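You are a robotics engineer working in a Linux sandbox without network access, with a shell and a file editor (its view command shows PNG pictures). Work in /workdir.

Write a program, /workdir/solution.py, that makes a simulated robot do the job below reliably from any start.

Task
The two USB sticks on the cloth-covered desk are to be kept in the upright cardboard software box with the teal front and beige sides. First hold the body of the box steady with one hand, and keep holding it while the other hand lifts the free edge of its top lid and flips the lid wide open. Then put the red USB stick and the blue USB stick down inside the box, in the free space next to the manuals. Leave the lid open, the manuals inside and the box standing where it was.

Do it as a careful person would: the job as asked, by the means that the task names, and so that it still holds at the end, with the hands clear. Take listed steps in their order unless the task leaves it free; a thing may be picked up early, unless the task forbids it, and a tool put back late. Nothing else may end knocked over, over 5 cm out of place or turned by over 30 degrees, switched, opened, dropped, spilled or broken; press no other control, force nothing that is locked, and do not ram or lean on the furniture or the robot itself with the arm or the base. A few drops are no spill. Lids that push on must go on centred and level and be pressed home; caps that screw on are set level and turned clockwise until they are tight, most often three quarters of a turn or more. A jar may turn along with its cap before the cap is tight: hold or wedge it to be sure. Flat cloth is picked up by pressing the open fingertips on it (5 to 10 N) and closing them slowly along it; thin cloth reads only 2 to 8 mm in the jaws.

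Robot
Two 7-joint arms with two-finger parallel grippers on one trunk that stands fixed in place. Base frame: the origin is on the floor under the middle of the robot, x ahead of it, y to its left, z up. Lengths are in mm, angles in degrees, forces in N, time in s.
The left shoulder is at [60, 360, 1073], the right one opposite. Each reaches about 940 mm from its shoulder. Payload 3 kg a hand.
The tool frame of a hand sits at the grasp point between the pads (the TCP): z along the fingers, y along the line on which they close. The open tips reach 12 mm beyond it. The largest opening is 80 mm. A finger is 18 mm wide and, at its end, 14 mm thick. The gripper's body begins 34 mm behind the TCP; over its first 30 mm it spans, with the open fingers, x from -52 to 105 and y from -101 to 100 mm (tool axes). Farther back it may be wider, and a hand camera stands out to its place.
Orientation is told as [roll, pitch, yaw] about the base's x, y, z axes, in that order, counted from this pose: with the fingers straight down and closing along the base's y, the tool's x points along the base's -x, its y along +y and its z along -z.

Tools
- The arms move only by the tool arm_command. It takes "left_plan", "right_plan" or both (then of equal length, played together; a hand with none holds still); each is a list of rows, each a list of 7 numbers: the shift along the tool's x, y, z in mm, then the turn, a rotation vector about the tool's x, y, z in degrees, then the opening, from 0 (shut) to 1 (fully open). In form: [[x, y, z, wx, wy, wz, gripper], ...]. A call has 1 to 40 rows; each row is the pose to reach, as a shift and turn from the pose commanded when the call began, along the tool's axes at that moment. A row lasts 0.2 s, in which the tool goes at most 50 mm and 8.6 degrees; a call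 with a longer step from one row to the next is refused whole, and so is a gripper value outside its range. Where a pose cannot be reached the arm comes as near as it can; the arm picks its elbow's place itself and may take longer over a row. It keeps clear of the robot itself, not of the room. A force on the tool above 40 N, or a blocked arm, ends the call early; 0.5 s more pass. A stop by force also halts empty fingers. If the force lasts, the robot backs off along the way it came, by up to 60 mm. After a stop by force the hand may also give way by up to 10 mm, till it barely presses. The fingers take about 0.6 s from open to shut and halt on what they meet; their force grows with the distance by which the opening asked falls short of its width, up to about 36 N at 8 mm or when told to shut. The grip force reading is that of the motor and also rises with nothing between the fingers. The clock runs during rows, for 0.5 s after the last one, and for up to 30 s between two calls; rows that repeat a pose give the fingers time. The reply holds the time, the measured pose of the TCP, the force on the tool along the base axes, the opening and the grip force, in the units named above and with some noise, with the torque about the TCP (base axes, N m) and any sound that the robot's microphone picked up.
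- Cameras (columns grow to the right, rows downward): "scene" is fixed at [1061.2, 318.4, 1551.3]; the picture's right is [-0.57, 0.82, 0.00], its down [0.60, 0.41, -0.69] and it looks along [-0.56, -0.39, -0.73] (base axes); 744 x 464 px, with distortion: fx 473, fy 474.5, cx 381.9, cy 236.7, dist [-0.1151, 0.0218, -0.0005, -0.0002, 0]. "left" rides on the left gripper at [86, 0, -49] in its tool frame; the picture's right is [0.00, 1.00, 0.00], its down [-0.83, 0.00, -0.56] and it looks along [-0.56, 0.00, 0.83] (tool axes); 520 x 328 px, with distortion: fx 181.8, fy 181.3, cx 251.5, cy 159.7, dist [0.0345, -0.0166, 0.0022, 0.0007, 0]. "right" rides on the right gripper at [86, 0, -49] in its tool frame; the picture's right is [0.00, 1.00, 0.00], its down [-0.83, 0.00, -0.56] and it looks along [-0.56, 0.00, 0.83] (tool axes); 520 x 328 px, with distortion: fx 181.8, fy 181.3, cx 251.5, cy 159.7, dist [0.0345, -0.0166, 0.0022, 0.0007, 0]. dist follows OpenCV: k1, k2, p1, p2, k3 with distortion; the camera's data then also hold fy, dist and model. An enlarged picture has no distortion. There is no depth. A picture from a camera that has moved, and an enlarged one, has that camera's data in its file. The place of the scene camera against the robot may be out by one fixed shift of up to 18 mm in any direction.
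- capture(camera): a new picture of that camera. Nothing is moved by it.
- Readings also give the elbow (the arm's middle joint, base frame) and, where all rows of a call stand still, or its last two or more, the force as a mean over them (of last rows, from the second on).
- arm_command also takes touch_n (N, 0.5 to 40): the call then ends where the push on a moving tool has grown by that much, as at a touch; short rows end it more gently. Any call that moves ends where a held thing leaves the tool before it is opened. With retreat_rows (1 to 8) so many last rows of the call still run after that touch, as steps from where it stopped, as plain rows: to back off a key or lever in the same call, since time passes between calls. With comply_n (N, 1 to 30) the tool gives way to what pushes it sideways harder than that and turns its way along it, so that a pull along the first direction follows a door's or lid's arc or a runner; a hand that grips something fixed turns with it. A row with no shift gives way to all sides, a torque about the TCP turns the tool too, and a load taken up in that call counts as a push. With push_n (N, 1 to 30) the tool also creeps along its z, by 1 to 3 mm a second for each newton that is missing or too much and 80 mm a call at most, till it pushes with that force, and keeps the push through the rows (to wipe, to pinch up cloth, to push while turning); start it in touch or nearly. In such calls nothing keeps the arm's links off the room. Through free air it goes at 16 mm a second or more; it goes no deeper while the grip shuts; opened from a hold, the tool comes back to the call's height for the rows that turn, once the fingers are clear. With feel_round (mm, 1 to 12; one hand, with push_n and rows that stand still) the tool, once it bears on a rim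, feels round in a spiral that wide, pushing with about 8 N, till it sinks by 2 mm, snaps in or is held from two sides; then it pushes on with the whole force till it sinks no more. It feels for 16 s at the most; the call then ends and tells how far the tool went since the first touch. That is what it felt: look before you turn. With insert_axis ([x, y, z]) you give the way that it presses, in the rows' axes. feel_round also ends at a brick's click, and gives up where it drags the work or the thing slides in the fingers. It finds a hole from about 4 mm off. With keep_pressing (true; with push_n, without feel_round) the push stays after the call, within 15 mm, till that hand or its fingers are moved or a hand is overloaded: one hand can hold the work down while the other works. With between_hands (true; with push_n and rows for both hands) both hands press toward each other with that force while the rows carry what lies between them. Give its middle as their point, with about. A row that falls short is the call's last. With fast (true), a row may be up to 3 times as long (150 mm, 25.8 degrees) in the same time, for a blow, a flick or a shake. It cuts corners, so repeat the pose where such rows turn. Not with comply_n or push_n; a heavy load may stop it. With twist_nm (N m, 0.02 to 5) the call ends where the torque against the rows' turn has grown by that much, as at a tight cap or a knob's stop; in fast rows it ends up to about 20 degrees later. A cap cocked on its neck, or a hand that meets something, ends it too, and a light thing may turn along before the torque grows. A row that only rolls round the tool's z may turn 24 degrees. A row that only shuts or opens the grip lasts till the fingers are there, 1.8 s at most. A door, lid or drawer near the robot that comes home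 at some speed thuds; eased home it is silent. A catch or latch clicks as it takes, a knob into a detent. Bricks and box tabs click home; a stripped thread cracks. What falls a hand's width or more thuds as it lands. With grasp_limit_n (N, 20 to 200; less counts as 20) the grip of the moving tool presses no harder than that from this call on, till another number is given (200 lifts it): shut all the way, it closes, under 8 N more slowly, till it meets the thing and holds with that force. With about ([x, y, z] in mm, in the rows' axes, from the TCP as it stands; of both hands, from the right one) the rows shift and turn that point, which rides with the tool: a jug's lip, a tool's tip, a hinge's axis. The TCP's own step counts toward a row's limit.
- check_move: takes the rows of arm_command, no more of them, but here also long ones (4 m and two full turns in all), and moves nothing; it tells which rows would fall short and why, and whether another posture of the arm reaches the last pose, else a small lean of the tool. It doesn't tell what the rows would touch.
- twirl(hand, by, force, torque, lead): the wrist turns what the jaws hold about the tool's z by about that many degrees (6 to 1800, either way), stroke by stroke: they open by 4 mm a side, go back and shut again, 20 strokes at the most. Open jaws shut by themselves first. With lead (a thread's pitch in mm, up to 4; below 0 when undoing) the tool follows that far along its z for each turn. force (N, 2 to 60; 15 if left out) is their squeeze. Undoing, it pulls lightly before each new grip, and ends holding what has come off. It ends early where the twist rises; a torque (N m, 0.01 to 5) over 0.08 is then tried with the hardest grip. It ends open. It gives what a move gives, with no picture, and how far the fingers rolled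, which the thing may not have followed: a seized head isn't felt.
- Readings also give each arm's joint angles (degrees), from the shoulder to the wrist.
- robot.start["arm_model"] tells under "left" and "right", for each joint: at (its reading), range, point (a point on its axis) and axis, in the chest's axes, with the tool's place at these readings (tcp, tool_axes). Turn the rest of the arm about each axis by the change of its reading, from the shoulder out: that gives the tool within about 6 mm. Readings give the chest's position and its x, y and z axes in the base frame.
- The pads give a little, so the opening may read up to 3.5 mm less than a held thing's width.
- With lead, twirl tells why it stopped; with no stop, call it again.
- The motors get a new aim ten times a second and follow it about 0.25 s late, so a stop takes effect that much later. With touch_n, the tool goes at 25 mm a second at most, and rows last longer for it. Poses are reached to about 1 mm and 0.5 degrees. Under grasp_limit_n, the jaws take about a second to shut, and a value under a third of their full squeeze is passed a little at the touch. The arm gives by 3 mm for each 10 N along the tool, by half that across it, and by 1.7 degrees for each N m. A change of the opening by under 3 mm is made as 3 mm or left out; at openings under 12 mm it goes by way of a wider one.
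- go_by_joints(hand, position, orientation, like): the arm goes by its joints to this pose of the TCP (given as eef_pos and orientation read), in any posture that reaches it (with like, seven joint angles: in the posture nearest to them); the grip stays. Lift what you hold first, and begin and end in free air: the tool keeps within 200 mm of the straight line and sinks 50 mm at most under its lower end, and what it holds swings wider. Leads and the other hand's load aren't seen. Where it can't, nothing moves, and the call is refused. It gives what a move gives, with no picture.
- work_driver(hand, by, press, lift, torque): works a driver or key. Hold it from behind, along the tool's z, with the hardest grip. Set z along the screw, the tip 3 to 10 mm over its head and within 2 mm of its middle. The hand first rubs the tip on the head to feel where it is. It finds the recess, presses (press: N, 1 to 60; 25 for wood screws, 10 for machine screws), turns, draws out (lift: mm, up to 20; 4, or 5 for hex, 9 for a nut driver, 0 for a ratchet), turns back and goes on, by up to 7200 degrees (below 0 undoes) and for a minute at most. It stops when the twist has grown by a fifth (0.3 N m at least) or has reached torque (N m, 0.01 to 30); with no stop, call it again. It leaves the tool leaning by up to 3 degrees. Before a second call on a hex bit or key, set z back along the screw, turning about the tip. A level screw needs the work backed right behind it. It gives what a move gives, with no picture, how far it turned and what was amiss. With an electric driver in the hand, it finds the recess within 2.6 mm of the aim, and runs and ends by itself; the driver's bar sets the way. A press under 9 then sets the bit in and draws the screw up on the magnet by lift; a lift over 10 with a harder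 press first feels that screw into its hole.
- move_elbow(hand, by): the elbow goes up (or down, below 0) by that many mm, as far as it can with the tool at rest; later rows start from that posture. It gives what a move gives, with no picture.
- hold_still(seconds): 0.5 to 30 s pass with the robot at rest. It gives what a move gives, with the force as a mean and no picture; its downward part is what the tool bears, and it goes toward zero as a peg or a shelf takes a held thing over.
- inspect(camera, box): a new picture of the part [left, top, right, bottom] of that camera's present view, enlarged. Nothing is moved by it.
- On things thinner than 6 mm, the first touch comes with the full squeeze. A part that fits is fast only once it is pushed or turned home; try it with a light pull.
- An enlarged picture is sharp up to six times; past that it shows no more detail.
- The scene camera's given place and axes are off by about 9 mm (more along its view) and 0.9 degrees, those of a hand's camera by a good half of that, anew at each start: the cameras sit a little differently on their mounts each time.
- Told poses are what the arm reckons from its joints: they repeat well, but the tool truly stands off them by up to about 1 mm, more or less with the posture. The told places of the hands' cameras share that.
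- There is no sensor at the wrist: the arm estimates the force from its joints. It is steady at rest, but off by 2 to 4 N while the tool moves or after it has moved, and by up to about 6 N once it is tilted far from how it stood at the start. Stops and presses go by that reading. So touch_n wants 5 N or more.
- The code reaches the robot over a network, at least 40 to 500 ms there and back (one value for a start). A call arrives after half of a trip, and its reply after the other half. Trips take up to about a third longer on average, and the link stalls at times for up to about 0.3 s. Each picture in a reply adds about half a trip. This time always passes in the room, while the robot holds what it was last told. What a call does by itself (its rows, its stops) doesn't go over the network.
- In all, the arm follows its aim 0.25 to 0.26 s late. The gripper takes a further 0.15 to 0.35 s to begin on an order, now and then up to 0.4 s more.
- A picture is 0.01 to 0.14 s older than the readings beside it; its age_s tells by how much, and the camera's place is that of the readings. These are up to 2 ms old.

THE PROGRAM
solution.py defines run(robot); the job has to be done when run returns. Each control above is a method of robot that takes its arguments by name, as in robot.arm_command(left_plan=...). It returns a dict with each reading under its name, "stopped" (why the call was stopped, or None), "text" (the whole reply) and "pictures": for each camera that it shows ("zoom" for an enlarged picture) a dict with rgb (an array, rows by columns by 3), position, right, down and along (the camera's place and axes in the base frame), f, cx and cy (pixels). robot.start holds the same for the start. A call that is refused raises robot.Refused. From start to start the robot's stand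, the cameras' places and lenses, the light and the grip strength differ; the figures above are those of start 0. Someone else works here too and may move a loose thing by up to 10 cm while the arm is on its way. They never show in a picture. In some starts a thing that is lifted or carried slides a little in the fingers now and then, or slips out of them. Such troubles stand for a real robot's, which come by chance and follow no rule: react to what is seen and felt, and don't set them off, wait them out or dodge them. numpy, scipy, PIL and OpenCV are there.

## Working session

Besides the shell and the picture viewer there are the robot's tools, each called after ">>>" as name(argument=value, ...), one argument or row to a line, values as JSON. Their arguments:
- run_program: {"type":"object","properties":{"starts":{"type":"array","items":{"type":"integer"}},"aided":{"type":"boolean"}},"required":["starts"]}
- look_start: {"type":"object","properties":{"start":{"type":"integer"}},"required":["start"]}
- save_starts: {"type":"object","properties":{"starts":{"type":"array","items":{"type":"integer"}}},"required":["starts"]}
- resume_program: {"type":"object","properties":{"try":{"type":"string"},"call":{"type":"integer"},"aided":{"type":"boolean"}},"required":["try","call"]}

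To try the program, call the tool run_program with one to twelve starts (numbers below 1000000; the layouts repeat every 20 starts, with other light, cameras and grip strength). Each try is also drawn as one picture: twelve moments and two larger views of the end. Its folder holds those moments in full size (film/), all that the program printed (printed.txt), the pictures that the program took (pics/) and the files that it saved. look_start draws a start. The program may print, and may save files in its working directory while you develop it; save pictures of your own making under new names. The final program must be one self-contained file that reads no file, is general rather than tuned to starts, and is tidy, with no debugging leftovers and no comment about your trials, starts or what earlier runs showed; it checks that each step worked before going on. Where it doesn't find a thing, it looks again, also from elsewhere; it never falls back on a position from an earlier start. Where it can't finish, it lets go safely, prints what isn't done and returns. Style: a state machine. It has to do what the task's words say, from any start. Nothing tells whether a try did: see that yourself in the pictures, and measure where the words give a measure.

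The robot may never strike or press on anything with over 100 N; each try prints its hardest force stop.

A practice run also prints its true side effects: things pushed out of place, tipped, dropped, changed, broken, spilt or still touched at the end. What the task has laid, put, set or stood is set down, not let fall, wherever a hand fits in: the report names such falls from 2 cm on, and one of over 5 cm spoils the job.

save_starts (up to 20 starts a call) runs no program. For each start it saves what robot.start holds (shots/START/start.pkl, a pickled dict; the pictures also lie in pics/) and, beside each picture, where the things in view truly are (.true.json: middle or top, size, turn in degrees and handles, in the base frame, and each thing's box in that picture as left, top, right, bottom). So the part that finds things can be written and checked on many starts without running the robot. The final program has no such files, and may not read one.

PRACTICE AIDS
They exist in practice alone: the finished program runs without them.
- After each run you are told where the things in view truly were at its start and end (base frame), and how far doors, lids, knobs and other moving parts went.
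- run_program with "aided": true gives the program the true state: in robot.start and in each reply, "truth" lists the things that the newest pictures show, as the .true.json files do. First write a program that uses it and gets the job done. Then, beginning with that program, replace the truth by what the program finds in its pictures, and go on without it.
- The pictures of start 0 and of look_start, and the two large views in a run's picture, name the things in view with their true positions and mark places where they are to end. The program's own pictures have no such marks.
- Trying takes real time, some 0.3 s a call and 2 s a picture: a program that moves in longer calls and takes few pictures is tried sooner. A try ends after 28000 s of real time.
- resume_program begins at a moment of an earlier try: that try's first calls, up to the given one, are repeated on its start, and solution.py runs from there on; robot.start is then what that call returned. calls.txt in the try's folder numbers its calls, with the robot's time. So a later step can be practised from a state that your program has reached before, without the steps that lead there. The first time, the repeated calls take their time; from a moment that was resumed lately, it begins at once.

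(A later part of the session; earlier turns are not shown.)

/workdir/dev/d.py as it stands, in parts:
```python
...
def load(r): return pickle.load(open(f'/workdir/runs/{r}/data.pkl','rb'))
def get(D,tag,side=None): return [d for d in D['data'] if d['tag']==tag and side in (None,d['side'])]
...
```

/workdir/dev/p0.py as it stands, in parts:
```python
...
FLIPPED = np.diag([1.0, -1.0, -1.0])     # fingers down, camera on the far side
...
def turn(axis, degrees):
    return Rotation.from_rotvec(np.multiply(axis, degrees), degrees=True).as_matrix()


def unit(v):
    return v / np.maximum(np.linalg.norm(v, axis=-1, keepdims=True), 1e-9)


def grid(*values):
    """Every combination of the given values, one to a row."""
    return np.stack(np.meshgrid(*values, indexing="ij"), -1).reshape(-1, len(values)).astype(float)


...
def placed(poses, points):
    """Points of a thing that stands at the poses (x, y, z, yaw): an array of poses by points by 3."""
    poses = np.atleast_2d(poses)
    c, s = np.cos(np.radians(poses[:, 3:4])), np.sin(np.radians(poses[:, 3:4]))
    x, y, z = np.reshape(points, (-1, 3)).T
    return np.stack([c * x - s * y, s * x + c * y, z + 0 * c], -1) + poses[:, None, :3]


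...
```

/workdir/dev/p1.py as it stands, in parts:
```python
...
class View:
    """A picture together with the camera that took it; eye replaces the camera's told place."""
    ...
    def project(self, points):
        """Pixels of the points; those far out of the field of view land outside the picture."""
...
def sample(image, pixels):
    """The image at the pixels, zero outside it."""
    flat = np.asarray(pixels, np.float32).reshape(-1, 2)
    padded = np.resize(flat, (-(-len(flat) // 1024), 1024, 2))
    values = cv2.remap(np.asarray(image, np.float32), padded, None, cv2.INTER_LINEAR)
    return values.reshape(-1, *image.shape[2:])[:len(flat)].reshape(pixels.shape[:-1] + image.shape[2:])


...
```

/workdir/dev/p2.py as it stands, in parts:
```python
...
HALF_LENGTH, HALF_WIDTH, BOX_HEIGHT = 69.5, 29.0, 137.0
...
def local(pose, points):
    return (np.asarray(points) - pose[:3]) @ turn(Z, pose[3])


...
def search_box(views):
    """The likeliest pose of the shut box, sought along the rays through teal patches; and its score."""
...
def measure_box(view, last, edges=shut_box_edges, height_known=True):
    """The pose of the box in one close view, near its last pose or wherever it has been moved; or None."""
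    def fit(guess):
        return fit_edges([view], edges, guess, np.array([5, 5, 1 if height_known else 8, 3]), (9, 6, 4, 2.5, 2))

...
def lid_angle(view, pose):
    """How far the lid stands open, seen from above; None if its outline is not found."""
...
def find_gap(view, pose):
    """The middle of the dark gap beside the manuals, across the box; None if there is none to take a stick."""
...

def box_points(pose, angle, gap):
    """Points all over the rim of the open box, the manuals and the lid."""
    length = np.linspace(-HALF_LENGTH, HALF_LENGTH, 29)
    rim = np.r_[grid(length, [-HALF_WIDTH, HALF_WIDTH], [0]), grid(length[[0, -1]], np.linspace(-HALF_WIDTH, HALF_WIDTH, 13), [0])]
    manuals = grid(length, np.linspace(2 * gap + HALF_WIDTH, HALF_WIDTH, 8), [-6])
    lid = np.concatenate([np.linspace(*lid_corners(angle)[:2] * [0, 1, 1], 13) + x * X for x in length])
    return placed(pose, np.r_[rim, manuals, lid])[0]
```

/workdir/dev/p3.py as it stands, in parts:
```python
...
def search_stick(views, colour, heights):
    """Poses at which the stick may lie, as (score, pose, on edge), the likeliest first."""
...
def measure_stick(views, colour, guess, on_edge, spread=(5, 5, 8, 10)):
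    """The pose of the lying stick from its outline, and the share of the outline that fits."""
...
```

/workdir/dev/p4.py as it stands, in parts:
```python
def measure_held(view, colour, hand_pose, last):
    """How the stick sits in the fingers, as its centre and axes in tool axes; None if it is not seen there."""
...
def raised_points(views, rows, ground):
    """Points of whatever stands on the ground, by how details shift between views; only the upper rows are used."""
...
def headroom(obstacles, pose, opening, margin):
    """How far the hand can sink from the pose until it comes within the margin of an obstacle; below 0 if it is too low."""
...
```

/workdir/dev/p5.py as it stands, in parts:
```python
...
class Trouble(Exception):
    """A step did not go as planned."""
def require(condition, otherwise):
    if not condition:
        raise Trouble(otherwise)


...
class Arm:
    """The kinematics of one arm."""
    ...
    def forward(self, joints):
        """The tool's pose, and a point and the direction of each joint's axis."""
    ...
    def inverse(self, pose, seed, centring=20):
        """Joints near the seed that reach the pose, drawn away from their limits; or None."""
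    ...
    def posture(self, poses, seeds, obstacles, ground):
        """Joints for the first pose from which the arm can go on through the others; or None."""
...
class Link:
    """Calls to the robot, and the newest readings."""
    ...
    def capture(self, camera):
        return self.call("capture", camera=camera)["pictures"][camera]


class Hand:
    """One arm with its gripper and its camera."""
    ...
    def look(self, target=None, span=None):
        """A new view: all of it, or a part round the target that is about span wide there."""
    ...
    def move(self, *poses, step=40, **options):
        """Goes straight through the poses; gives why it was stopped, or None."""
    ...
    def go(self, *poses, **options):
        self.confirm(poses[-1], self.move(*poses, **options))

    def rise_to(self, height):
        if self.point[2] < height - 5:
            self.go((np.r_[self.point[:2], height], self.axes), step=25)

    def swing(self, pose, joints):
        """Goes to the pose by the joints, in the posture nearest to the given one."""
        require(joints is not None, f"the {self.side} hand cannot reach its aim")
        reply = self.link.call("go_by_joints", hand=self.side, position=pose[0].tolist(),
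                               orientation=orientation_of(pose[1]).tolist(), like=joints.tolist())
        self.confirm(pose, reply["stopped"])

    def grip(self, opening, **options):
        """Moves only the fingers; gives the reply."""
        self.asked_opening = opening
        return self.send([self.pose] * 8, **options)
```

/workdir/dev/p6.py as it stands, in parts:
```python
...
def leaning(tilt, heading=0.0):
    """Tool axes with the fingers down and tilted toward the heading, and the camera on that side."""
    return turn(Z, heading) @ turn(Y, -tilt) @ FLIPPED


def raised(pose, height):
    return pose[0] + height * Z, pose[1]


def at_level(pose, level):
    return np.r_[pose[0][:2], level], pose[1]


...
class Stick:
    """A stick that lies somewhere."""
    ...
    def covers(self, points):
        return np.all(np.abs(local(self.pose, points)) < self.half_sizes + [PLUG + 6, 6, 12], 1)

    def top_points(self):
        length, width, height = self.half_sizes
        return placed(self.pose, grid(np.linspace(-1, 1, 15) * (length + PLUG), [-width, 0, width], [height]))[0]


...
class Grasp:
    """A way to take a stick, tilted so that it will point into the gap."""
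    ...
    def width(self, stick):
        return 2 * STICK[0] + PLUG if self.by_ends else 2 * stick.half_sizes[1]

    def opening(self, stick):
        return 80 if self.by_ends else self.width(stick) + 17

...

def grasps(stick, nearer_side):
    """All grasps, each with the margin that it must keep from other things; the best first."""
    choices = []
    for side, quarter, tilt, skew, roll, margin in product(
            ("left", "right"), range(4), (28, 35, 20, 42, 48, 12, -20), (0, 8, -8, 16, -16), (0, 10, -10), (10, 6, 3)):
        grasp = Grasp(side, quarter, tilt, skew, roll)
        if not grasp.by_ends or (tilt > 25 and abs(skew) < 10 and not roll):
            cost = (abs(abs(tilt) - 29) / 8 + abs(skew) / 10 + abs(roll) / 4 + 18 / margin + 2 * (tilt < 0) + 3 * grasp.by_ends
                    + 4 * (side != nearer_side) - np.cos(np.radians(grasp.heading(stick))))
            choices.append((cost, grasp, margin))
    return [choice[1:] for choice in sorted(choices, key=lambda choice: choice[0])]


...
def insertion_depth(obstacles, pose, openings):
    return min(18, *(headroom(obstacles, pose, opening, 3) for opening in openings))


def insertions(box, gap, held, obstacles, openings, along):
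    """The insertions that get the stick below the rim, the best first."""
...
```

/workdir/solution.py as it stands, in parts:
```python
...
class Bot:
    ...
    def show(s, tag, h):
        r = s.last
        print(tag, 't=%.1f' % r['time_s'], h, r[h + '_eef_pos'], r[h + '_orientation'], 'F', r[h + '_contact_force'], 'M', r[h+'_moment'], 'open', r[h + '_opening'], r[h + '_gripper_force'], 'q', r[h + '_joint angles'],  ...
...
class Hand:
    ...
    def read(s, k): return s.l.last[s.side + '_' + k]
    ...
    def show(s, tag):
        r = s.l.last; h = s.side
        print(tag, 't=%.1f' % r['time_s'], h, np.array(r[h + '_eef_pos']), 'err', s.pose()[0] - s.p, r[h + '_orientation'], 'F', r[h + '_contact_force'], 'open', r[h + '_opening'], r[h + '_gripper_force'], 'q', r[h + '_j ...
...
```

View /workdir/dev/m.png

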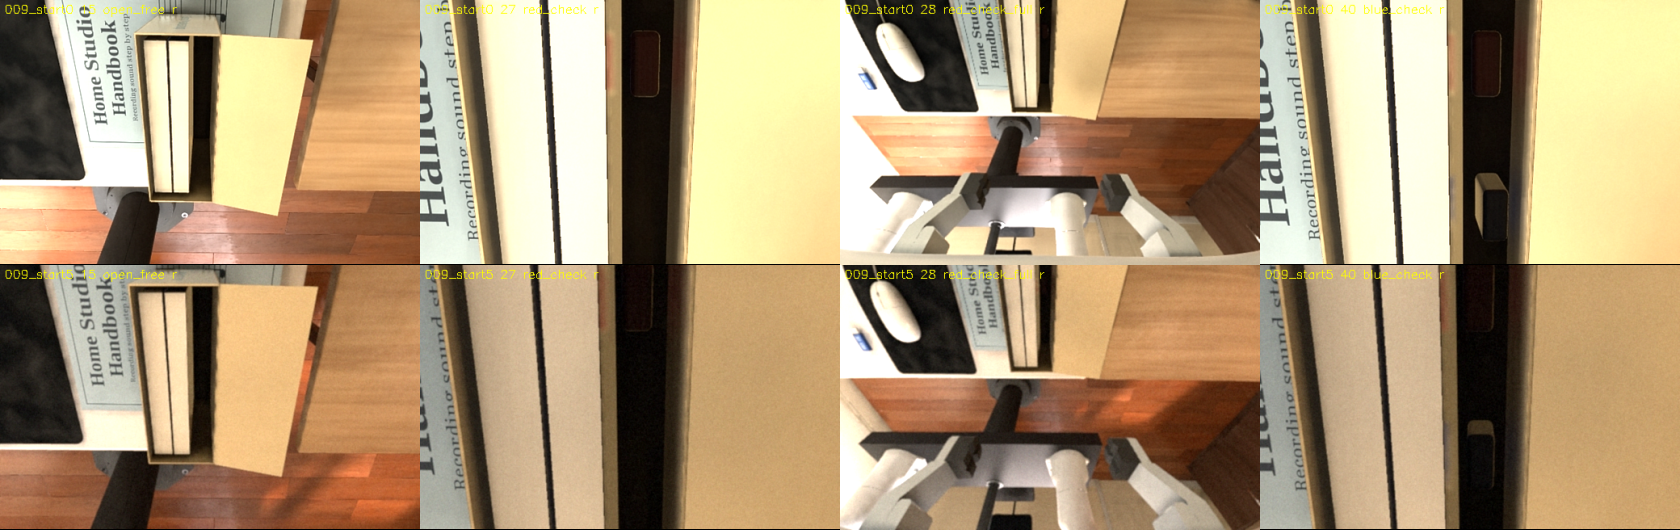

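```bash
cd /workdir/dev; python - <<'E'
s=open('p6.py').read()
s=s.replace('''def grasps(stick, nearer_side):
    """All grasps, each with the margin that it must keep from other things; the best first."""''','''def grasps(stick, nearer_side, failed):
    """All grasps, each with the margin that it must keep from other things; the best first, those like failed ones later."""''')
s=s.replace('''            choices.append((cost, grasp, margin))''','''            cost += sum(2 + 3 * (other.tilt == tilt) for other in failed if (other.side, other.quarter) == (side, quarter))
            choices.append((cost, grasp, margin))''')
open('p6.py','w').write(s)
s=open('p2.py').read()
s=s.replace('''def box_points(''','''def gap_floor(view, pose, gap):
    """The floor of the gap as a picture, one pixel to the millimetre."""
    along, across = np.arange(-62, 63), gap + np.arange(-6, 7)
    pixels = view.project(placed(pose, grid(along, across, [20 - BOX_HEIGHT]))[0])
    return sample(cv2.GaussianBlur(view.rgb, (0, 0), 1.5), pixels).reshape(len(along), len(across), 3)


def floor_change(before, after):
    """How much some stick-sized part of the gap's floor has changed, beyond a change of the light."""
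    change = after - before * np.median(after + 2, (0, 1)) / np.median(before + 2, (0, 1))
    return np.linalg.norm(ndimage.uniform_filter(change, (12, 5, 1)), axis=-1).max()


def box_points(''')
open('p2.py','w').write(s)
E
cat > p7.py <<'E'
# ---------------------------------------------------------------- the job

TRIES = 6                                # of each state, for each stick
WIDE_OPEN = 135
SIDEWAYS = leaning(90)
PARKED = {"left": np.array([520.0, 560.0, 1200.0]), "right": np.array([520.0, -560.0, 1200.0])}
UPRIGHT_POSTURE = {"left": (15, 10, 5, 95, 0, 80, -150), "right": (5, 18, 6, 92, -2, 70, -168)}
HOLDING_POSTURE = (72, 66, -27, 69, -95, 53, -39)

# Places in the box's axes.
HOLD = np.array([20 - HALF_LENGTH, 0, -75])
BEFORE_HOLD = HOLD + [-80, 0, 20]
ASIDE = np.array([-150, 200, 60])
OVERHEAD = np.array([-5, -18, 170])
HINGE = np.array([-5, -HALF_WIDTH, 0])
SEARCH_PLACES = [(x, y, 0) for y in (320, 60, 580, -200) for x in (30, -110, 170)]
ALONG_GAP = {"red": 25, "blue": -25}


class Job:
    """The state machine. Each state does one step, checks it and gives the next state, or raises Trouble."""

    def __init__(self, robot):
        self.link = Link(robot)
        self.left, self.right = Hand(self.link, "left"), Hand(self.link, "right")
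        self.box, self.lid, self.gap, self.floor = None, 0.0, None, None
        self.at_box = False              # the left hand is at the box, or on its way there
        self.waiting, self.stowed = ["red", "blue"], []
        self.last_seen, self.failed_grasps = {}, []
        self.stick, self.obstacles = None, np.empty((0, 3))
        self.carrier, self.grasp, self.held, self.insertion = self.left, None, None, None
        self.heard_fall = False

    @property
    def colour(self):
        return self.waiting[0] if self.waiting else None

    @property
    def carrying(self):
        return self.grasp is not None and self.carrier.asked_opening == 0 and self.carrier.opening > 6

    def run(self):
        after_trouble = {self.hold_box: self.find_box, self.pick: self.find_stick, self.carry: self.regain,
                         self.insert: self.regain}
        state, tries = self.calibrate, Counter()
        while state:
            tries[state, self.colour] += 1
            try:
                state = state() if tries[state, self.colour] <= TRIES else self.give_up(state)
            except Trouble as trouble:
                print(f"{state.__name__}: {trouble}")
                state = after_trouble.get(state, state)
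        undone = ["open the lid"] * (self.lid < WIDE_OPEN) + [f"put the {c} stick in" for c in ALONG_GAP if c not in self.stowed]
        print("Not done: " + ", ".join(undone) if undone else "Done: the lid is open and both sticks are in the box.")

    def give_up(self, state):
        print(f"{state.__name__}: given up")
        if state == self.withdraw:
            return None
        if self.gap is None or state == self.put_back:
            return self.withdraw
        return self.put_back if self.carrying else self.next_stick()

    def next_stick(self):
        self.waiting.pop(0)
        self.failed_grasps = []
        return self.find_stick if self.waiting else self.withdraw

    # ------------------------------------------------------------ moving about

    def by_box(self, offset, axes=FLIPPED):
        return placed(self.box, offset)[0, 0], turn(Z, self.box[3]) @ axes

    def safe_level(self, start, end):
        """How high a hand must be to swing from one point to another."""
        near_box = np.linalg.norm(np.linspace(start, end, 20)[:, :2] - self.box[:2], axis=1).min() < 205
        return self.box[2] + (160 if near_box else 60)

    def route(self, hand, poses, ground):
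        """A safe pose above the first of the poses and a posture there that leads through them all; or None."""
        above = at_level(poses[0], max(self.safe_level(hand.point, poses[0][0]), poses[0][0][2]))
        obstacles = np.r_[self.obstacles, box_points(self.box, self.lid, self.gap)]
        joints = hand.arm.posture([above, *poses], [hand.joints, *Arm.SEEDS], obstacles, ground)
        return None if joints is None else (above, joints)

    def travel(self, hand, route):
        require(route, f"the {hand.side} hand cannot reach its aim")
        self.park(self.right if hand is self.left else self.left)
        hand.rise_to(self.safe_level(hand.point, route[0][0]))
        hand.swing(*route)

    def park(self, hand):
        pose = PARKED[hand.side], FLIPPED
        if np.linalg.norm(hand.point - pose[0]) > 10:
            if self.box is not None:
                hand.rise_to(self.safe_level(hand.point, pose[0]))
            hand.swing(pose, hand.arm.inverse(pose, UPRIGHT_POSTURE[hand.side]))

    def leave_box(self):
        if self.at_box:
            self.left.grip(80)
            back = turn(Z, self.box[3]) @ X * (local(self.box, self.left.point)[0] - BEFORE_HOLD[0])
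            self.left.go((self.left.point - back, self.left.axes), self.by_box(ASIDE, SIDEWAYS))
            self.at_box = False

    def look_down(self, edges):
        """Measures the box from above with the right hand's camera, from elsewhere if need be; gives the view."""
        self.right.rise_to(self.box[2] + 60)
        for shift, span in (((0, 0, 0), 340), ((30, 0, 50), 560), ((10, 50, 30), 560)):
            self.right.go(self.by_box(OVERHEAD + shift))
            view = self.right.look(self.by_box([0, -20, 0])[0], span)
            box = measure_box(view, self.box, edges)
            if box is not None:
                self.box = box
                return view
        raise Trouble("the box is not seen from above")

    # ------------------------------------------------------------ states: the box

    def calibrate(self):
        for hand in (self.left, self.right):
            if not hand.calibrate(self.link.robot.start["pictures"][hand.side]):
                hand.grip(80)
                hand.calibrate(self.link.capture(hand.side))
        return self.find_box

    def find_box(self):
        self.leave_box()
        views = [View(self.link.capture("scene")), self.left.look(), self.right.look()]
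        for place in (None, (560, -120, 1220), (560, -400, 1220), (700, -300, 1220), (500, -250, 1150)):
            self.park(self.right)
            if place:
                self.right.go((np.array(place), leaning(20)))
                views = [views[0], *views[-2:], self.right.look()]
            rough, score = search_box(views)
            if score > 2.2:
                self.right.go((rough[:3] + [15, -18, 200], FLIPPED))
                box = measure_box(self.right.look(rough[:3], 420), rough, height_known=False)
                if box is not None:
                    self.box = box
                    return self.hold_box
        raise Trouble("the box is not found")

    def hold_box(self):
        aside = self.by_box(ASIDE, SIDEWAYS)
        self.park(self.right)
        self.left.swing(aside, self.left.arm.inverse(aside, HOLDING_POSTURE))
        self.at_box = True
        self.left.go(self.by_box(BEFORE_HOLD, SIDEWAYS), step=30)
        for short in (45, 0):
            self.look_down(shut_box_edges)
            self.left.go(self.by_box(HOLD - short * X, SIDEWAYS), step=10, touch_n=8)
        self.look_down(shut_box_edges)
        require(np.linalg.norm(local(self.box, self.left.point) - HOLD) < 7, "the box has moved")
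        self.left.grip(0, grasp_limit_n=20)
        require(self.holding_box(), "the fingers did not close on the box")
        return self.open_lid

    def holding_box(self):
        return abs(self.left.opening - 2 * HALF_WIDTH) < 5

    def open_lid(self):
        """One pad pushes against the lid's free edge, rolls it up by friction and then sweeps it over."""
        view = self.look_down(shut_box_edges if self.lid < 20 else open_box_edges)
        angle = lid_angle(view, self.box)
        require(angle is not None, "the lid is not made out")
        self.lid = angle
        if angle >= WIDE_OPEN:
            return self.let_go
        require(self.holding_box(), "the box is no longer held")
        axes = turn(X, 5) @ FLIPPED

        def pad_at(angle, radius, out=0.0, depth=4):
            return self.by_box(HINGE + turn(X, angle) @ Y * radius + out * Y - axes @ [0, -40, depth], axes)

        start = pad_at(max(angle, 0), 2 * HALF_WIDTH, out=7 if angle < 40 else 15)
        self.right.go(raised(start, 30))
        self.right.go(start, step=5, touch_n=8)
        if angle < 40:
            require(self.right.move(pad_at(max(angle, 0), 2 * HALF_WIDTH, out=-6), step=1, touch_n=5), "the lid's edge is not felt")
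            radius = np.linalg.norm((local(self.box, self.right.point) + axes @ [0, -40, 4] - HINGE)[1:])
            self.lid = 40
            self.right.go(*[pad_at(a, radius) for a in np.linspace(max(angle, 0), 40, 11)[1:]], step=2)
        self.right.go(*[pad_at(a, 48, depth=12) for a in np.linspace(max(angle, 50), 162, 15)], step=8)
        return self.open_lid

    def let_go(self):
        self.leave_box()
        view = self.look_down(open_box_edges)
        gap = find_gap(view, self.box)
        require(gap is not None, "no free space is seen beside the manuals")
        self.gap = gap
        self.floor = self.look_into_gap()
        return self.find_stick

    def look_into_gap(self):
        return gap_floor(self.right.look(self.by_box([0, self.gap, -BOX_HEIGHT])[0], 260), self.box, self.gap)

    # ------------------------------------------------------------ states: the sticks

    def scan(self, target):
        """Three views from above the target; gives the hand that took them and the views."""
        hand = self.left if local(self.box, target)[1] > -60 else self.right
        outward = unit((target - hand.arm.pivots[0]) * [1, 1, 0])
        axes, aside = leaning(25, np.degrees(np.arctan2(outward[1], outward[0]))), np.cross(Z, outward)
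        for back in range(55, 260, 40):
            middle = np.r_[target[:2], self.box[2] + 60] - back * outward
            poses = [(middle + shift, axes) for shift in (50 * aside, -50 * outward, -50 * aside)]
            route = self.route(hand, poses, self.box[2] - BOX_HEIGHT)
            if route:
                break
        self.travel(hand, route)
        views = []
        for pose in poses:
            hand.go(pose)
            views.append(hand.look())
        return hand, views

    def recognise(self, hand, views, colour):
        """The stick of that colour in the views, confirmed by a closer look; or None."""
        heights = self.box[2] + np.arange(-BOX_HEIGHT - 130, 15, 6)
        tested = []
        for score, guess, _ in search_stick(views, colour, heights):
            if score < 0.3 or len(tested) == 3:
                break
            if all(np.linalg.norm(guess[:2] - place) > 20 for place in tested):
                tested.append(guess[:2])
                close = [hand.look(guess[:3], 150), *views]
                fits = [(*measure_stick(close, colour, guess, on_edge), on_edge) for on_edge in (False, True)]
                pose, share, on_edge = max(fits, key=lambda fit: fit[1])
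                if share > 0.7:
                    return Stick(np.r_[pose[:3], (pose[3] + 90) % 180 - 90], on_edge)
        return None

    def find_stick(self):
        """Looks where the stick was last seen, then all over the desk; notes what stands round it."""
        self.obstacles = np.empty((0, 3))
        places = [self.last_seen[self.colour]] if self.colour in self.last_seen else []
        for place in places + list(placed(self.box, SEARCH_PLACES)[0]):
            hand, views = self.scan(place)
            sticks = {colour: self.recognise(hand, views, colour) for colour in self.waiting}
            self.last_seen.update({colour: stick.pose[:3] for colour, stick in sticks.items() if stick})
            stick = sticks.pop(self.colour)
            if stick and np.linalg.norm((stick.pose[:3] - place)[:2]) > 40:
                return self.find_stick
            if stick:
                points = raised_points(views, int(hand.camera.project([11, 0, 13])[1]), stick.ground)
                self.obstacles = np.vstack([points[~stick.covers(points)]] + [other.top_points() for other in sticks.values() if other])
                self.stick = stick
                return self.pick
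        print(f"The {self.colour} stick is not found.")
        return self.next_stick()

    def plan_grasp(self):
        stick = self.stick
        obstacles = np.r_[self.obstacles, box_points(self.box, self.lid, self.gap)]
        obstacles = obstacles[np.linalg.norm(obstacles[:, :2] - stick.pose[:2], axis=1) < 260]
        unreachable = set()
        for grasp, margin in grasps(stick, "left" if local(self.box, stick.pose[:3])[1] > -40 else "right", self.failed_grasps):
            hand, pose = getattr(self, grasp.side), grasp.pose(stick)
            if grasp not in unreachable and headroom(obstacles, pose, grasp.opening(stick), margin) > 0:
                route = self.route(hand, [pose], stick.ground)
                if route and self.plan_insertion(hand, grasp, grasp.held(stick)):
                    return grasp, route
                unreachable.add(grasp)
        raise Trouble(f"no grasp reaches the {self.colour} stick")

    def pick(self):
        grasp, route = self.plan_grasp()
        hand = self.carrier = getattr(self, grasp.side)
        self.travel(hand, route)
        self.grasp, hand.asked_opening = grasp, grasp.opening(self.stick)
        self.failed_grasps.append(grasp)
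        planned = self.stick.pose
        for height in (70, 25):
            hand.go(raised(grasp.pose(self.stick), height), touch_n=10)
            view = hand.look(self.stick.pose[:3], 130)
            pose, share = measure_stick([view], self.colour, self.stick.pose, self.stick.on_edge, spread=(5, 5, 2, 10))
            if share < 0.7 or np.linalg.norm(pose[:2] - planned[:2]) > 7 or abs(pose[3] - planned[3]) > 10:
                self.failed_grasps = []
                raise Trouble(f"the {self.colour} stick is no longer where it was")
            self.stick = Stick(pose, self.stick.on_edge)
        pose = grasp.pose(self.stick)
        hand.go(raised(pose, 12), step=5, touch_n=8)
        touched = hand.move(raised(pose, -8), step=1, touch_n=6)
        require(touched and hand.point[2] < pose[0][2] + 6, "the fingertips did not come down beside the stick")
        hand.grip(0, grasp_limit_n=200)
        if abs(hand.opening - grasp.width(self.stick)) > 3.5:
            hand.grip(grasp.opening(self.stick))
            raise Trouble("the fingers did not close on the stick")
        self.failed_grasps.pop()
        self.held = grasp.held(self.stick)
        return self.carry

    def look_at_held(self):
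        hand = self.carrier
        require(self.carrying, "the stick has slipped out")
        held = measure_held(hand.look(hand.point + hand.axes @ self.held[0], 130), self.colour, hand.pose, self.held)
        require(held, "the stick is not made out between the fingers")
        self.held = held

    def insertion_poses(self, insertion, grasp, held):
        """Far from the box, where its side is seen, where the stick meets the rim, and where it is let go."""
        entry = insertion.pose(self.box, self.gap, held)
        depth = insertion_depth(box_points(self.box, self.lid, self.gap), entry, self.openings(grasp))
        back = -unit(entry[1][:, 2] * [1, 1, 0])
        far, near = (at_level((entry[0] + back * distance, entry[1]), max(self.box[2] + 60, entry[0][2] + 35)) for distance in (235, 140))
        return far, near, entry, raised(entry, -depth)

    def openings(self, grasp):
        return grasp.width(self.stick), grasp.opening(self.stick)

    def plan_insertion(self, hand, grasp, held):
        obstacles = box_points(self.box, self.lid, self.gap)
        for insertion in insertions(self.box, self.gap, held, obstacles, self.openings(grasp), ALONG_GAP[self.colour])[:6]:
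            route = self.route(hand, self.insertion_poses(insertion, grasp, held), self.box[2] - BOX_HEIGHT)
            if route:
                return insertion, route
        return None

    def carry(self):
        self.carrier.rise_to(self.box[2] + 60)
        self.look_at_held()
        plan = self.plan_insertion(self.carrier, self.grasp, self.held)
        if not plan:
            print(f"The {self.colour} stick sits badly in the fingers.")
            self.failed_grasps.append(self.grasp)
            return self.put_back
        self.insertion, route = plan
        self.travel(self.carrier, route)
        return self.insert

    def insert(self):
        hand = self.carrier

        def poses():
            return self.insertion_poses(self.insertion, self.grasp, self.held)

        hand.go(poses()[1], step=30)
        box = measure_box(hand.look(self.by_box([0, 0, -40])[0], 330), self.box, open_box_edges)
        if box is not None:
            self.box = box
        elif hand is self.left:
            hand.go(poses()[0])
            self.look_down(open_box_edges)
            self.park(self.right)
        hand.go(poses()[1], at_level(poses()[2], poses()[1][0][2]), step=25)
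        self.look_at_held()
        _, _, entry, inside = poses()
        require(inside[0][2] < entry[0][2] + 4, "the stick has turned in the fingers")
        hand.go(raised(entry, 30), raised(entry, 18), step=5, touch_n=8)
        hand.go(inside, step=2, touch_n=6)
        self.heard_fall = "thud" in hand.grip(self.grasp.opening(self.stick)).get("heard", "")
        return self.check_stick

    def regain(self):
        """After trouble with a stick in hand: tries again if it is still there, else looks for it."""
        self.carrier.rise_to(self.box[2] + 60)
        if self.carrying:
            return self.carry
        self.heard_fall = False
        self.last_seen[self.colour] = self.carrier.point
        return self.check_stick if np.linalg.norm(self.carrier.point[:2] - self.box[:2]) < 120 else self.find_stick

    def put_back(self):
        hand, pose = self.carrier, self.grasp.pose(self.stick)
        if self.carrying:
            self.travel(hand, self.route(hand, [pose], self.stick.ground))
            if not hand.move(raised(pose, 45), touch_n=8):
                hand.move(raised(pose, -5), step=1.5, touch_n=6)
            hand.grip(self.grasp.opening(self.stick))
        return self.find_stick

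    def check_stick(self):
        hand = self.carrier
        hand.rise_to(self.box[2] + 65)
        hand.go(self.insertion_poses(self.insertion, self.grasp, self.held)[0])
        if hand is self.right:
            self.park(hand)
        view = self.look_down(open_box_edges)
        on_top = [found for found in search_stick([view], self.colour, self.box[2] + np.arange(-4, 9, 4)) if found[0] > 0.4]
        floor, before = self.look_into_gap(), self.floor
        self.floor = floor
        print("CHECK", self.heard_fall, floor_change(before, floor), [f[0] for f in on_top])
        if not on_top and (self.heard_fall or floor_change(before, floor) > 3):
            self.stowed.append(self.colour)
            return self.next_stick()
        print(f"The {self.colour} stick is not in the gap.")
        self.last_seen[self.colour] = self.box[:3]
        return self.find_stick

    def withdraw(self):
        if self.box is not None:
            self.right.rise_to(self.box[2] + 120)
            self.leave_box()
            self.left.rise_to(self.box[2] + 60)
        self.park(self.right)
        return None


def run(robot):
    Job(robot).run()
E
cat > wrap.py <<'E'


# ---- development wrapper
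import pickle, time as _t, sys as _s
np.set_printoptions(precision=1, suppress=True, linewidth=250)
_LOG = open('log.txt', 'w'); _DATA = []; _p = print; _JOB = [None]; _KNOWN = {}
def log(*a): _p(*a, file=_LOG, flush=True)
def print(*a): log('>>>', *a); _p(*[str(x)[:110] for x in a])
def _state():
    f = _s._getframe(); names = []
    while f:
        if isinstance(f.f_locals.get('self'), Job): names.append(f.f_code.co_name)
        f = f.f_back
    return '.'.join(names[-2::-1])
_call = Link.call
def _logged(self, name, **a):
    j = _JOB[0]; st = _state()
    rep = _call(self, name, **a); r = self.readings
    if name in ('capture', 'inspect'):
        pic = list(rep['pictures'].values())[0]
        _DATA.append(dict(tag=st, colour=j.colour, side=a['camera'], cam=pic, truth=rep.get('truth'), box=j.box, stick=None if j.stick is None else j.stick.pose, read={k: v for k, v in r.items() if k not in ('pictures', 'truth', 'arm_model', 'text')}))
        log(f'  [{len(_DATA) - 1}] {st} {name} {a["camera"]}')
        for t in rep.get('truth') or []:
            if t['name'] in ('usb stick', 'software box'):
                key = (t['name'], *[round(v / 4) for v in t['centre']])
                if not any(k[0] == t['name'] and np.abs(np.subtract(v, t['centre'])).max() < 3 for k, v in _KNOWN.items()):
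                    _KNOWN[key] = t['centre']; log('        TRUE', t['name'], t['centre'], t['yaw'], t['tilt'])
    else:
        s = a.get('hand') or ('left' if 'left_plan' in a else 'right')
        log(f't={r["time_s"]:.1f} {st} {name[:2]} {s[0]}', np.array(r[s + '_eef_pos']), np.round(r[s + '_orientation']).astype(int), 'F', np.round(r[s + '_contact_force']).astype(int), 'o', r[s + '_opening'], 'q', np.round(r[s + '_joint angles']).astype(int), 'STOP ' + rep['stopped'][:90] if rep['stopped'] else '', rep.get('heard', ''))
    return rep
Link.call = _logged
def _spy(name, show):
    f = globals()[name]
    def g(*a, **k):
        t = _t.process_time(); out = f(*a, **k); log('      ', name, show(out), '%.1fs' % (_t.process_time() - t)); return out
    globals()[name] = g
for _n in ('search_box', 'measure_box', 'lid_angle', 'find_gap', 'measure_stick', 'floor_change'): _spy(_n, lambda o: str(o).replace('array', '').replace('np.float', 'f'))
_spy('search_stick', lambda o: [(round(float(s), 2), p.round().astype(int).tolist(), e) for s, p, e in o[:6:2]])
_spy('measure_held', lambda o: o and (o[0], np.degrees(np.arctan2(o[1][2, 0], o[1][0, 0])).round(1)))
_spy('raised_points', len)
_pg = Job.plan_grasp
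def plan_grasp(self):
    _DATA.append(dict(tag='obstacles', points=self.obstacles, stick=self.stick.pose, on_edge=self.stick.on_edge, box=self.box))
    t = _t.process_time(); out = _pg(self); log('       PLAN', out[0], out[1][1], '%.1fs' % (_t.process_time() - t)); return out
Job.plan_grasp = plan_grasp
def run(robot):
    _JOB[0] = j = Job(robot)
    try: j.run()
    finally:
        pickle.dump(dict(start=robot.start, data=_DATA, mount={h.side: h.camera.eye for h in (j.left, j.right)}), open('data.pkl', 'wb'))
        _p('t', j.link.readings['time_s'])
E
cat > mk.sh <<'E'
#!/bin/bash
cd /workdir/dev; cat p0.py p1.py p2.py p3.py p4.py p5.py p6.py p7.py > final.py; cat final.py "$@" > ../solution.py; python -m pyflakes final.py 2>/dev/null; python -c "import ast;ast.parse(open('../solution.py').read())"; wc -l final.py
E
chmod +x mk.sh; ./mk.sh wrap.py
cat > t16.py <<'E'
from d import *
import time
exec(open('/workdir/dev/final.py').read())
class Fake:
    class Refused(Exception): pass
def job(i=0,box=(700,-239,937,0)):
    r=Fake(); r.start=pickle.load(open(f'/workdir/shots/{i}/start.pkl','rb')); j=Job(r)
    j.box=np.array(box,float); j.lid=163; j.gap=-17.7; j.link.readings=dict(r.start)
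    j.link.readings.update({'left_eef_pos':[box[0]+60,box[1]+280,997],'left_joint angles':[12.4,43,21.5,79.3,-38.3,42.6,-129.6],'right_eef_pos':[520,-560,1200],'right_joint angles':[43.6,-22.4,-56.7,111.0,-18.7,82.3,-188.4]})
    b=j.box[:3]
    books=grid(np.arange(-87,108,6.5),np.arange(-96.5,135,6.6),[-137])+b
    m=grid(np.arange(-55,56,5),np.arange(-30,31,5)); h=1-(m[:,0]/58)**2-(m[:,1]/32)**2; mouse=np.c_[m,-187+36*np.sqrt(np.maximum(h,0))][h>.1]+b+[-23,294,0]
    keys=grid(np.arange(-20,150,8),np.arange(479,700,8),[-167])+b
    j.obstacles=np.vstack([books,mouse,keys]); return j
if __name__=='__main__':
  for box in ((700,-239,937,0),(650,-289,937,0)):
    j=job(0,box)
    for off in ((159,239,-182,0),(-81,419,-182,0)):
        j.stick=Stick(j.box+off,False); t=time.time(); g,(above,q)=j.plan_grasp(); print(g,above[0],q,'%.1f'%(time.time()-t))
        j.link.readings['left_joint angles']=q
        ins,(a2,q2)=j.plan_insertion(j.left,g,g.held(j.stick)); print('  ',ins,a2[0],q2,[p[0]-j.box[:3] for p in j.insertion_poses(ins,g,g.held(j.stick))])
        for x in np.linspace(0,1,7): p,A,_,_=j.left.arm.forward(q+x*(q2-q)); print('        ',p-j.box[:3],round(headroom(box_points(j.box,163,-17.7),(p,A),19,30)),end='')
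        print()
E
python t16.py
```

```text
1252 final.py
Grasp(side='left', quarter=0, tilt=28, skew=-16, roll=0) [849.   0. 997.] [  13.5   56.1   21.4   54.8  -28.9   45.3 -158.7] 0.4
   Insertion(along=25, face=-90, spin=90, lean=0) [ 725.   -11.9 1002.6] [  -9.4   43.2   39.2   88.9   49.9   44.8 -107.1] [array([ 25. , 227.1,  65.6]), array([ 25. , 132.1,  65.6]), array([25. , -7.9, 30.6]), array([25. , -7.9, 12.6])]
         [148.8 239.   60. ] 1000         [128.4 239.8  46.7] 1000         [106.5 237.8  40.8] 1000         [ 84.4 234.3  41.3] 1000         [ 63.2 230.8  46.7] 1000         [ 43.2 228.1  55.4] 1000         [ 25.  227.1  65.6] 1000
Grasp(side='left', quarter=0, tilt=28, skew=0, roll=0) [609. 180. 997.] [  23.4    2.9   -6.5  136.   -28.5   16.  -137.2] 0.1
   Insertion(along=25, face=-90, spin=90, lean=0) [ 725.   -11.9 1002.6] [   4.5   38.2   20.    87.7   63.7   52.3 -112.1] [array([ 25. , 227.1,  65.6]), array([ 25. , 132.1,  65.6]), array([25. , -7.9, 30.6]), array([25. , -7.9, 12.6])]
         [-91.  419.1  60. ] 1000         [-61.  408.6  51.4] 1000         [-39.9 386.6  38.7] 1000         [-24.7 353.3  27.5] 1000         [-11.7 311.2  24.3] 1000         [  3.4 266.2  35.5] 1000         [ 24.8 227.3  65.4] 1000
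Grasp(side='left', quarter=0, tilt=28, skew=8, roll=0) [799. -50. 997.] [  25.6   52.3   11.    57.3  -33.1   52.6 -125.1] 0.1
   Insertion(along=25, face=-90, spin=90, lean=0) [ 675.   -61.9 1002.6] [ -12.    42.3   48.7   97.    49.4   34.9 -106.8] [array([ 25. , 227.1,  65.6]), array([ 25. , 132.1,  65.6]), array([25. , -7.9, 30.6]), array([25. , -7.9, 12.6])]
         [149. 239.  60.] 1000         [126.6 238.1  32.7] 1000         [103.4 233.1  22.5] 1000         [ 81.6 227.6  25.5] 1000         [ 62.  224.   36.6] 1000         [ 43.6 223.8  51.3] 1000         [ 25.  227.1  65.6] 1000
Grasp(side='left', quarter=0, tilt=28, skew=0, roll=0) [559. 130. 997.] [  18.9   -1.2    4.8  139.9  -35.9   18.6 -124.3] 0.1
   Insertion(along=25, face=-90, spin=90, lean=0) [ 675.   -61.9 1002.6] [   3.5   35.    28.    95.4   65.6   43.8 -113.4] [array([ 25. , 227.1,  65.6]), array([ 25. , 132.1,  65.6]), array([25. , -7.9, 30.6]), array([25. , -7.9, 12.6])]
         [-91.1 419.1  60.2] 1000         [-62.6 401.8  53.2] 1000         [-42.2 376.9  42.9] 1000         [-27.2 343.9  33.9] 1000         [-14.  304.6  31.7] 1000         [  1.9 263.3  41.4] 1000         [ 25.  227.1  65.6] 1000
```

```bash
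cd /workdir/dev; wc -l p?.py | head -9; cat > t17.py <<'E'
from t16 import *
j=job(0); j.stick=st=Stick(j.box+(159,239,-182,0),False)
ob=np.r_[j.obstacles,box_points(j.box,163,-17.7)]
for tilt in (20,28,35,42):
    for skew in (-16,-8,0,8,16):
        g=Grasp('left',0,tilt,skew,0); pose=g.pose(st)
        m=max([m for m in range(0,16) if headroom(ob,pose,36,m)>0],default=-1)
        q0=j.left.arm.inverse(pose,j.left.joints); q1=j.left.arm.inverse(at_level(pose,997),j.left.joints)
        print(tilt,skew,'margin',m,q0,q1, j.route(j.left,[pose],750) is not None, round(np.linalg.norm(pose[0]-207*pose[1][:,2]-j.left.arm.pivots[0])))
E
python t17.py
```

```text
   60 p0.py
  173 p1.py
  160 p2.py
   87 p3.py
   74 p4.py
  175 p5.py
  121 p6.py
  402 p7.py
 1252 total
20 -16 margin 11 None None False 806
20 -8 margin 8 None None False 808
20 0 margin 11 None None False 812
20 8 margin 15 None None False 817
20 16 margin 15 None None False 823
28 -16 margin 11 [  17.6   82.1   16.5   40.3  -31.1   32.6 -157.5] [   7.7   59.    33.6   53.7  -41.5   48.3 -154.8] True 782
28 -8 margin 8 [  21.    82.5   10.1   38.   -28.1   34.7 -148.3] [  11.9   58.2   27.    52.1  -39.2   49.6 -146.6] True 785
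28 0 margin 4 [  25.6   85.     0.8   32.4  -20.2   38.7 -141.4] [  16.    58.5   21.3   49.1  -37.3   52.3 -139. ] True 790
28 8 margin 15 None [  20.    60.4   16.1   44.   -35.3   56.5 -132.1] False 797
28 16 margin 15 None [  25.1   65.2    8.3   33.8  -29.9   62.8 -127.2] False 806
35 -16 margin 11 [  15.8   79.4   15.5   48.3  -41.2   21.5 -147.5] [   5.7   55.4   31.7   62.7  -46.5   36.9 -148.4] True 763
35 -8 margin 8 [  19.6   79.     9.4   47.   -40.2   24.  -136.7] [  10.8   54.1   24.5   61.4  -44.7   38.6 -139.6] True 767
35 0 margin 2 [  22.8   79.6    4.9   44.3  -39.    28.3 -127.5] [  15.4   54.1   18.7   59.   -43.5   42.  -131.4] True 773
35 8 margin 9 [  25.9   81.8    0.6   39.3  -36.    34.  -120.4] [  19.4   55.2   14.1   55.2  -42.5   46.7 -124. ] True 782
35 16 margin 13 None [  23.1   57.7   10.3   49.3  -41.    52.8 -117.8] False 793
42 -16 margin 11 [  16.6   79.    10.5   50.6  -50.2   12.3 -135.4] [   6.2   53.    27.1   68.1  -51.9   26.4 -140.7] True 747
42 -8 margin 8 [  20.6   78.2    4.5   49.9  -50.9   16.  -123.1] [  12.1   51.5   19.3   67.   -50.8   28.9 -131.1] True 752
42 0 margin 2 [  23.8   78.2    0.8   48.2  -50.6   21.3 -113.7] [  17.    51.3   13.6   65.   -50.1   33.3 -122.7] True 759
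42 8 margin 1 [  26.4   79.4   -1.8   44.9  -48.7   28.  -107. ] [  21.1   52.3    9.5   61.6  -49.3   39.1 -115.5] True 770
42 16 margin 3 [  29.1   82.8   -4.9   38.1  -43.7   35.9 -103.3] [  24.5   54.4    6.6   56.6  -48.1   46.  -109.6] True 783
```

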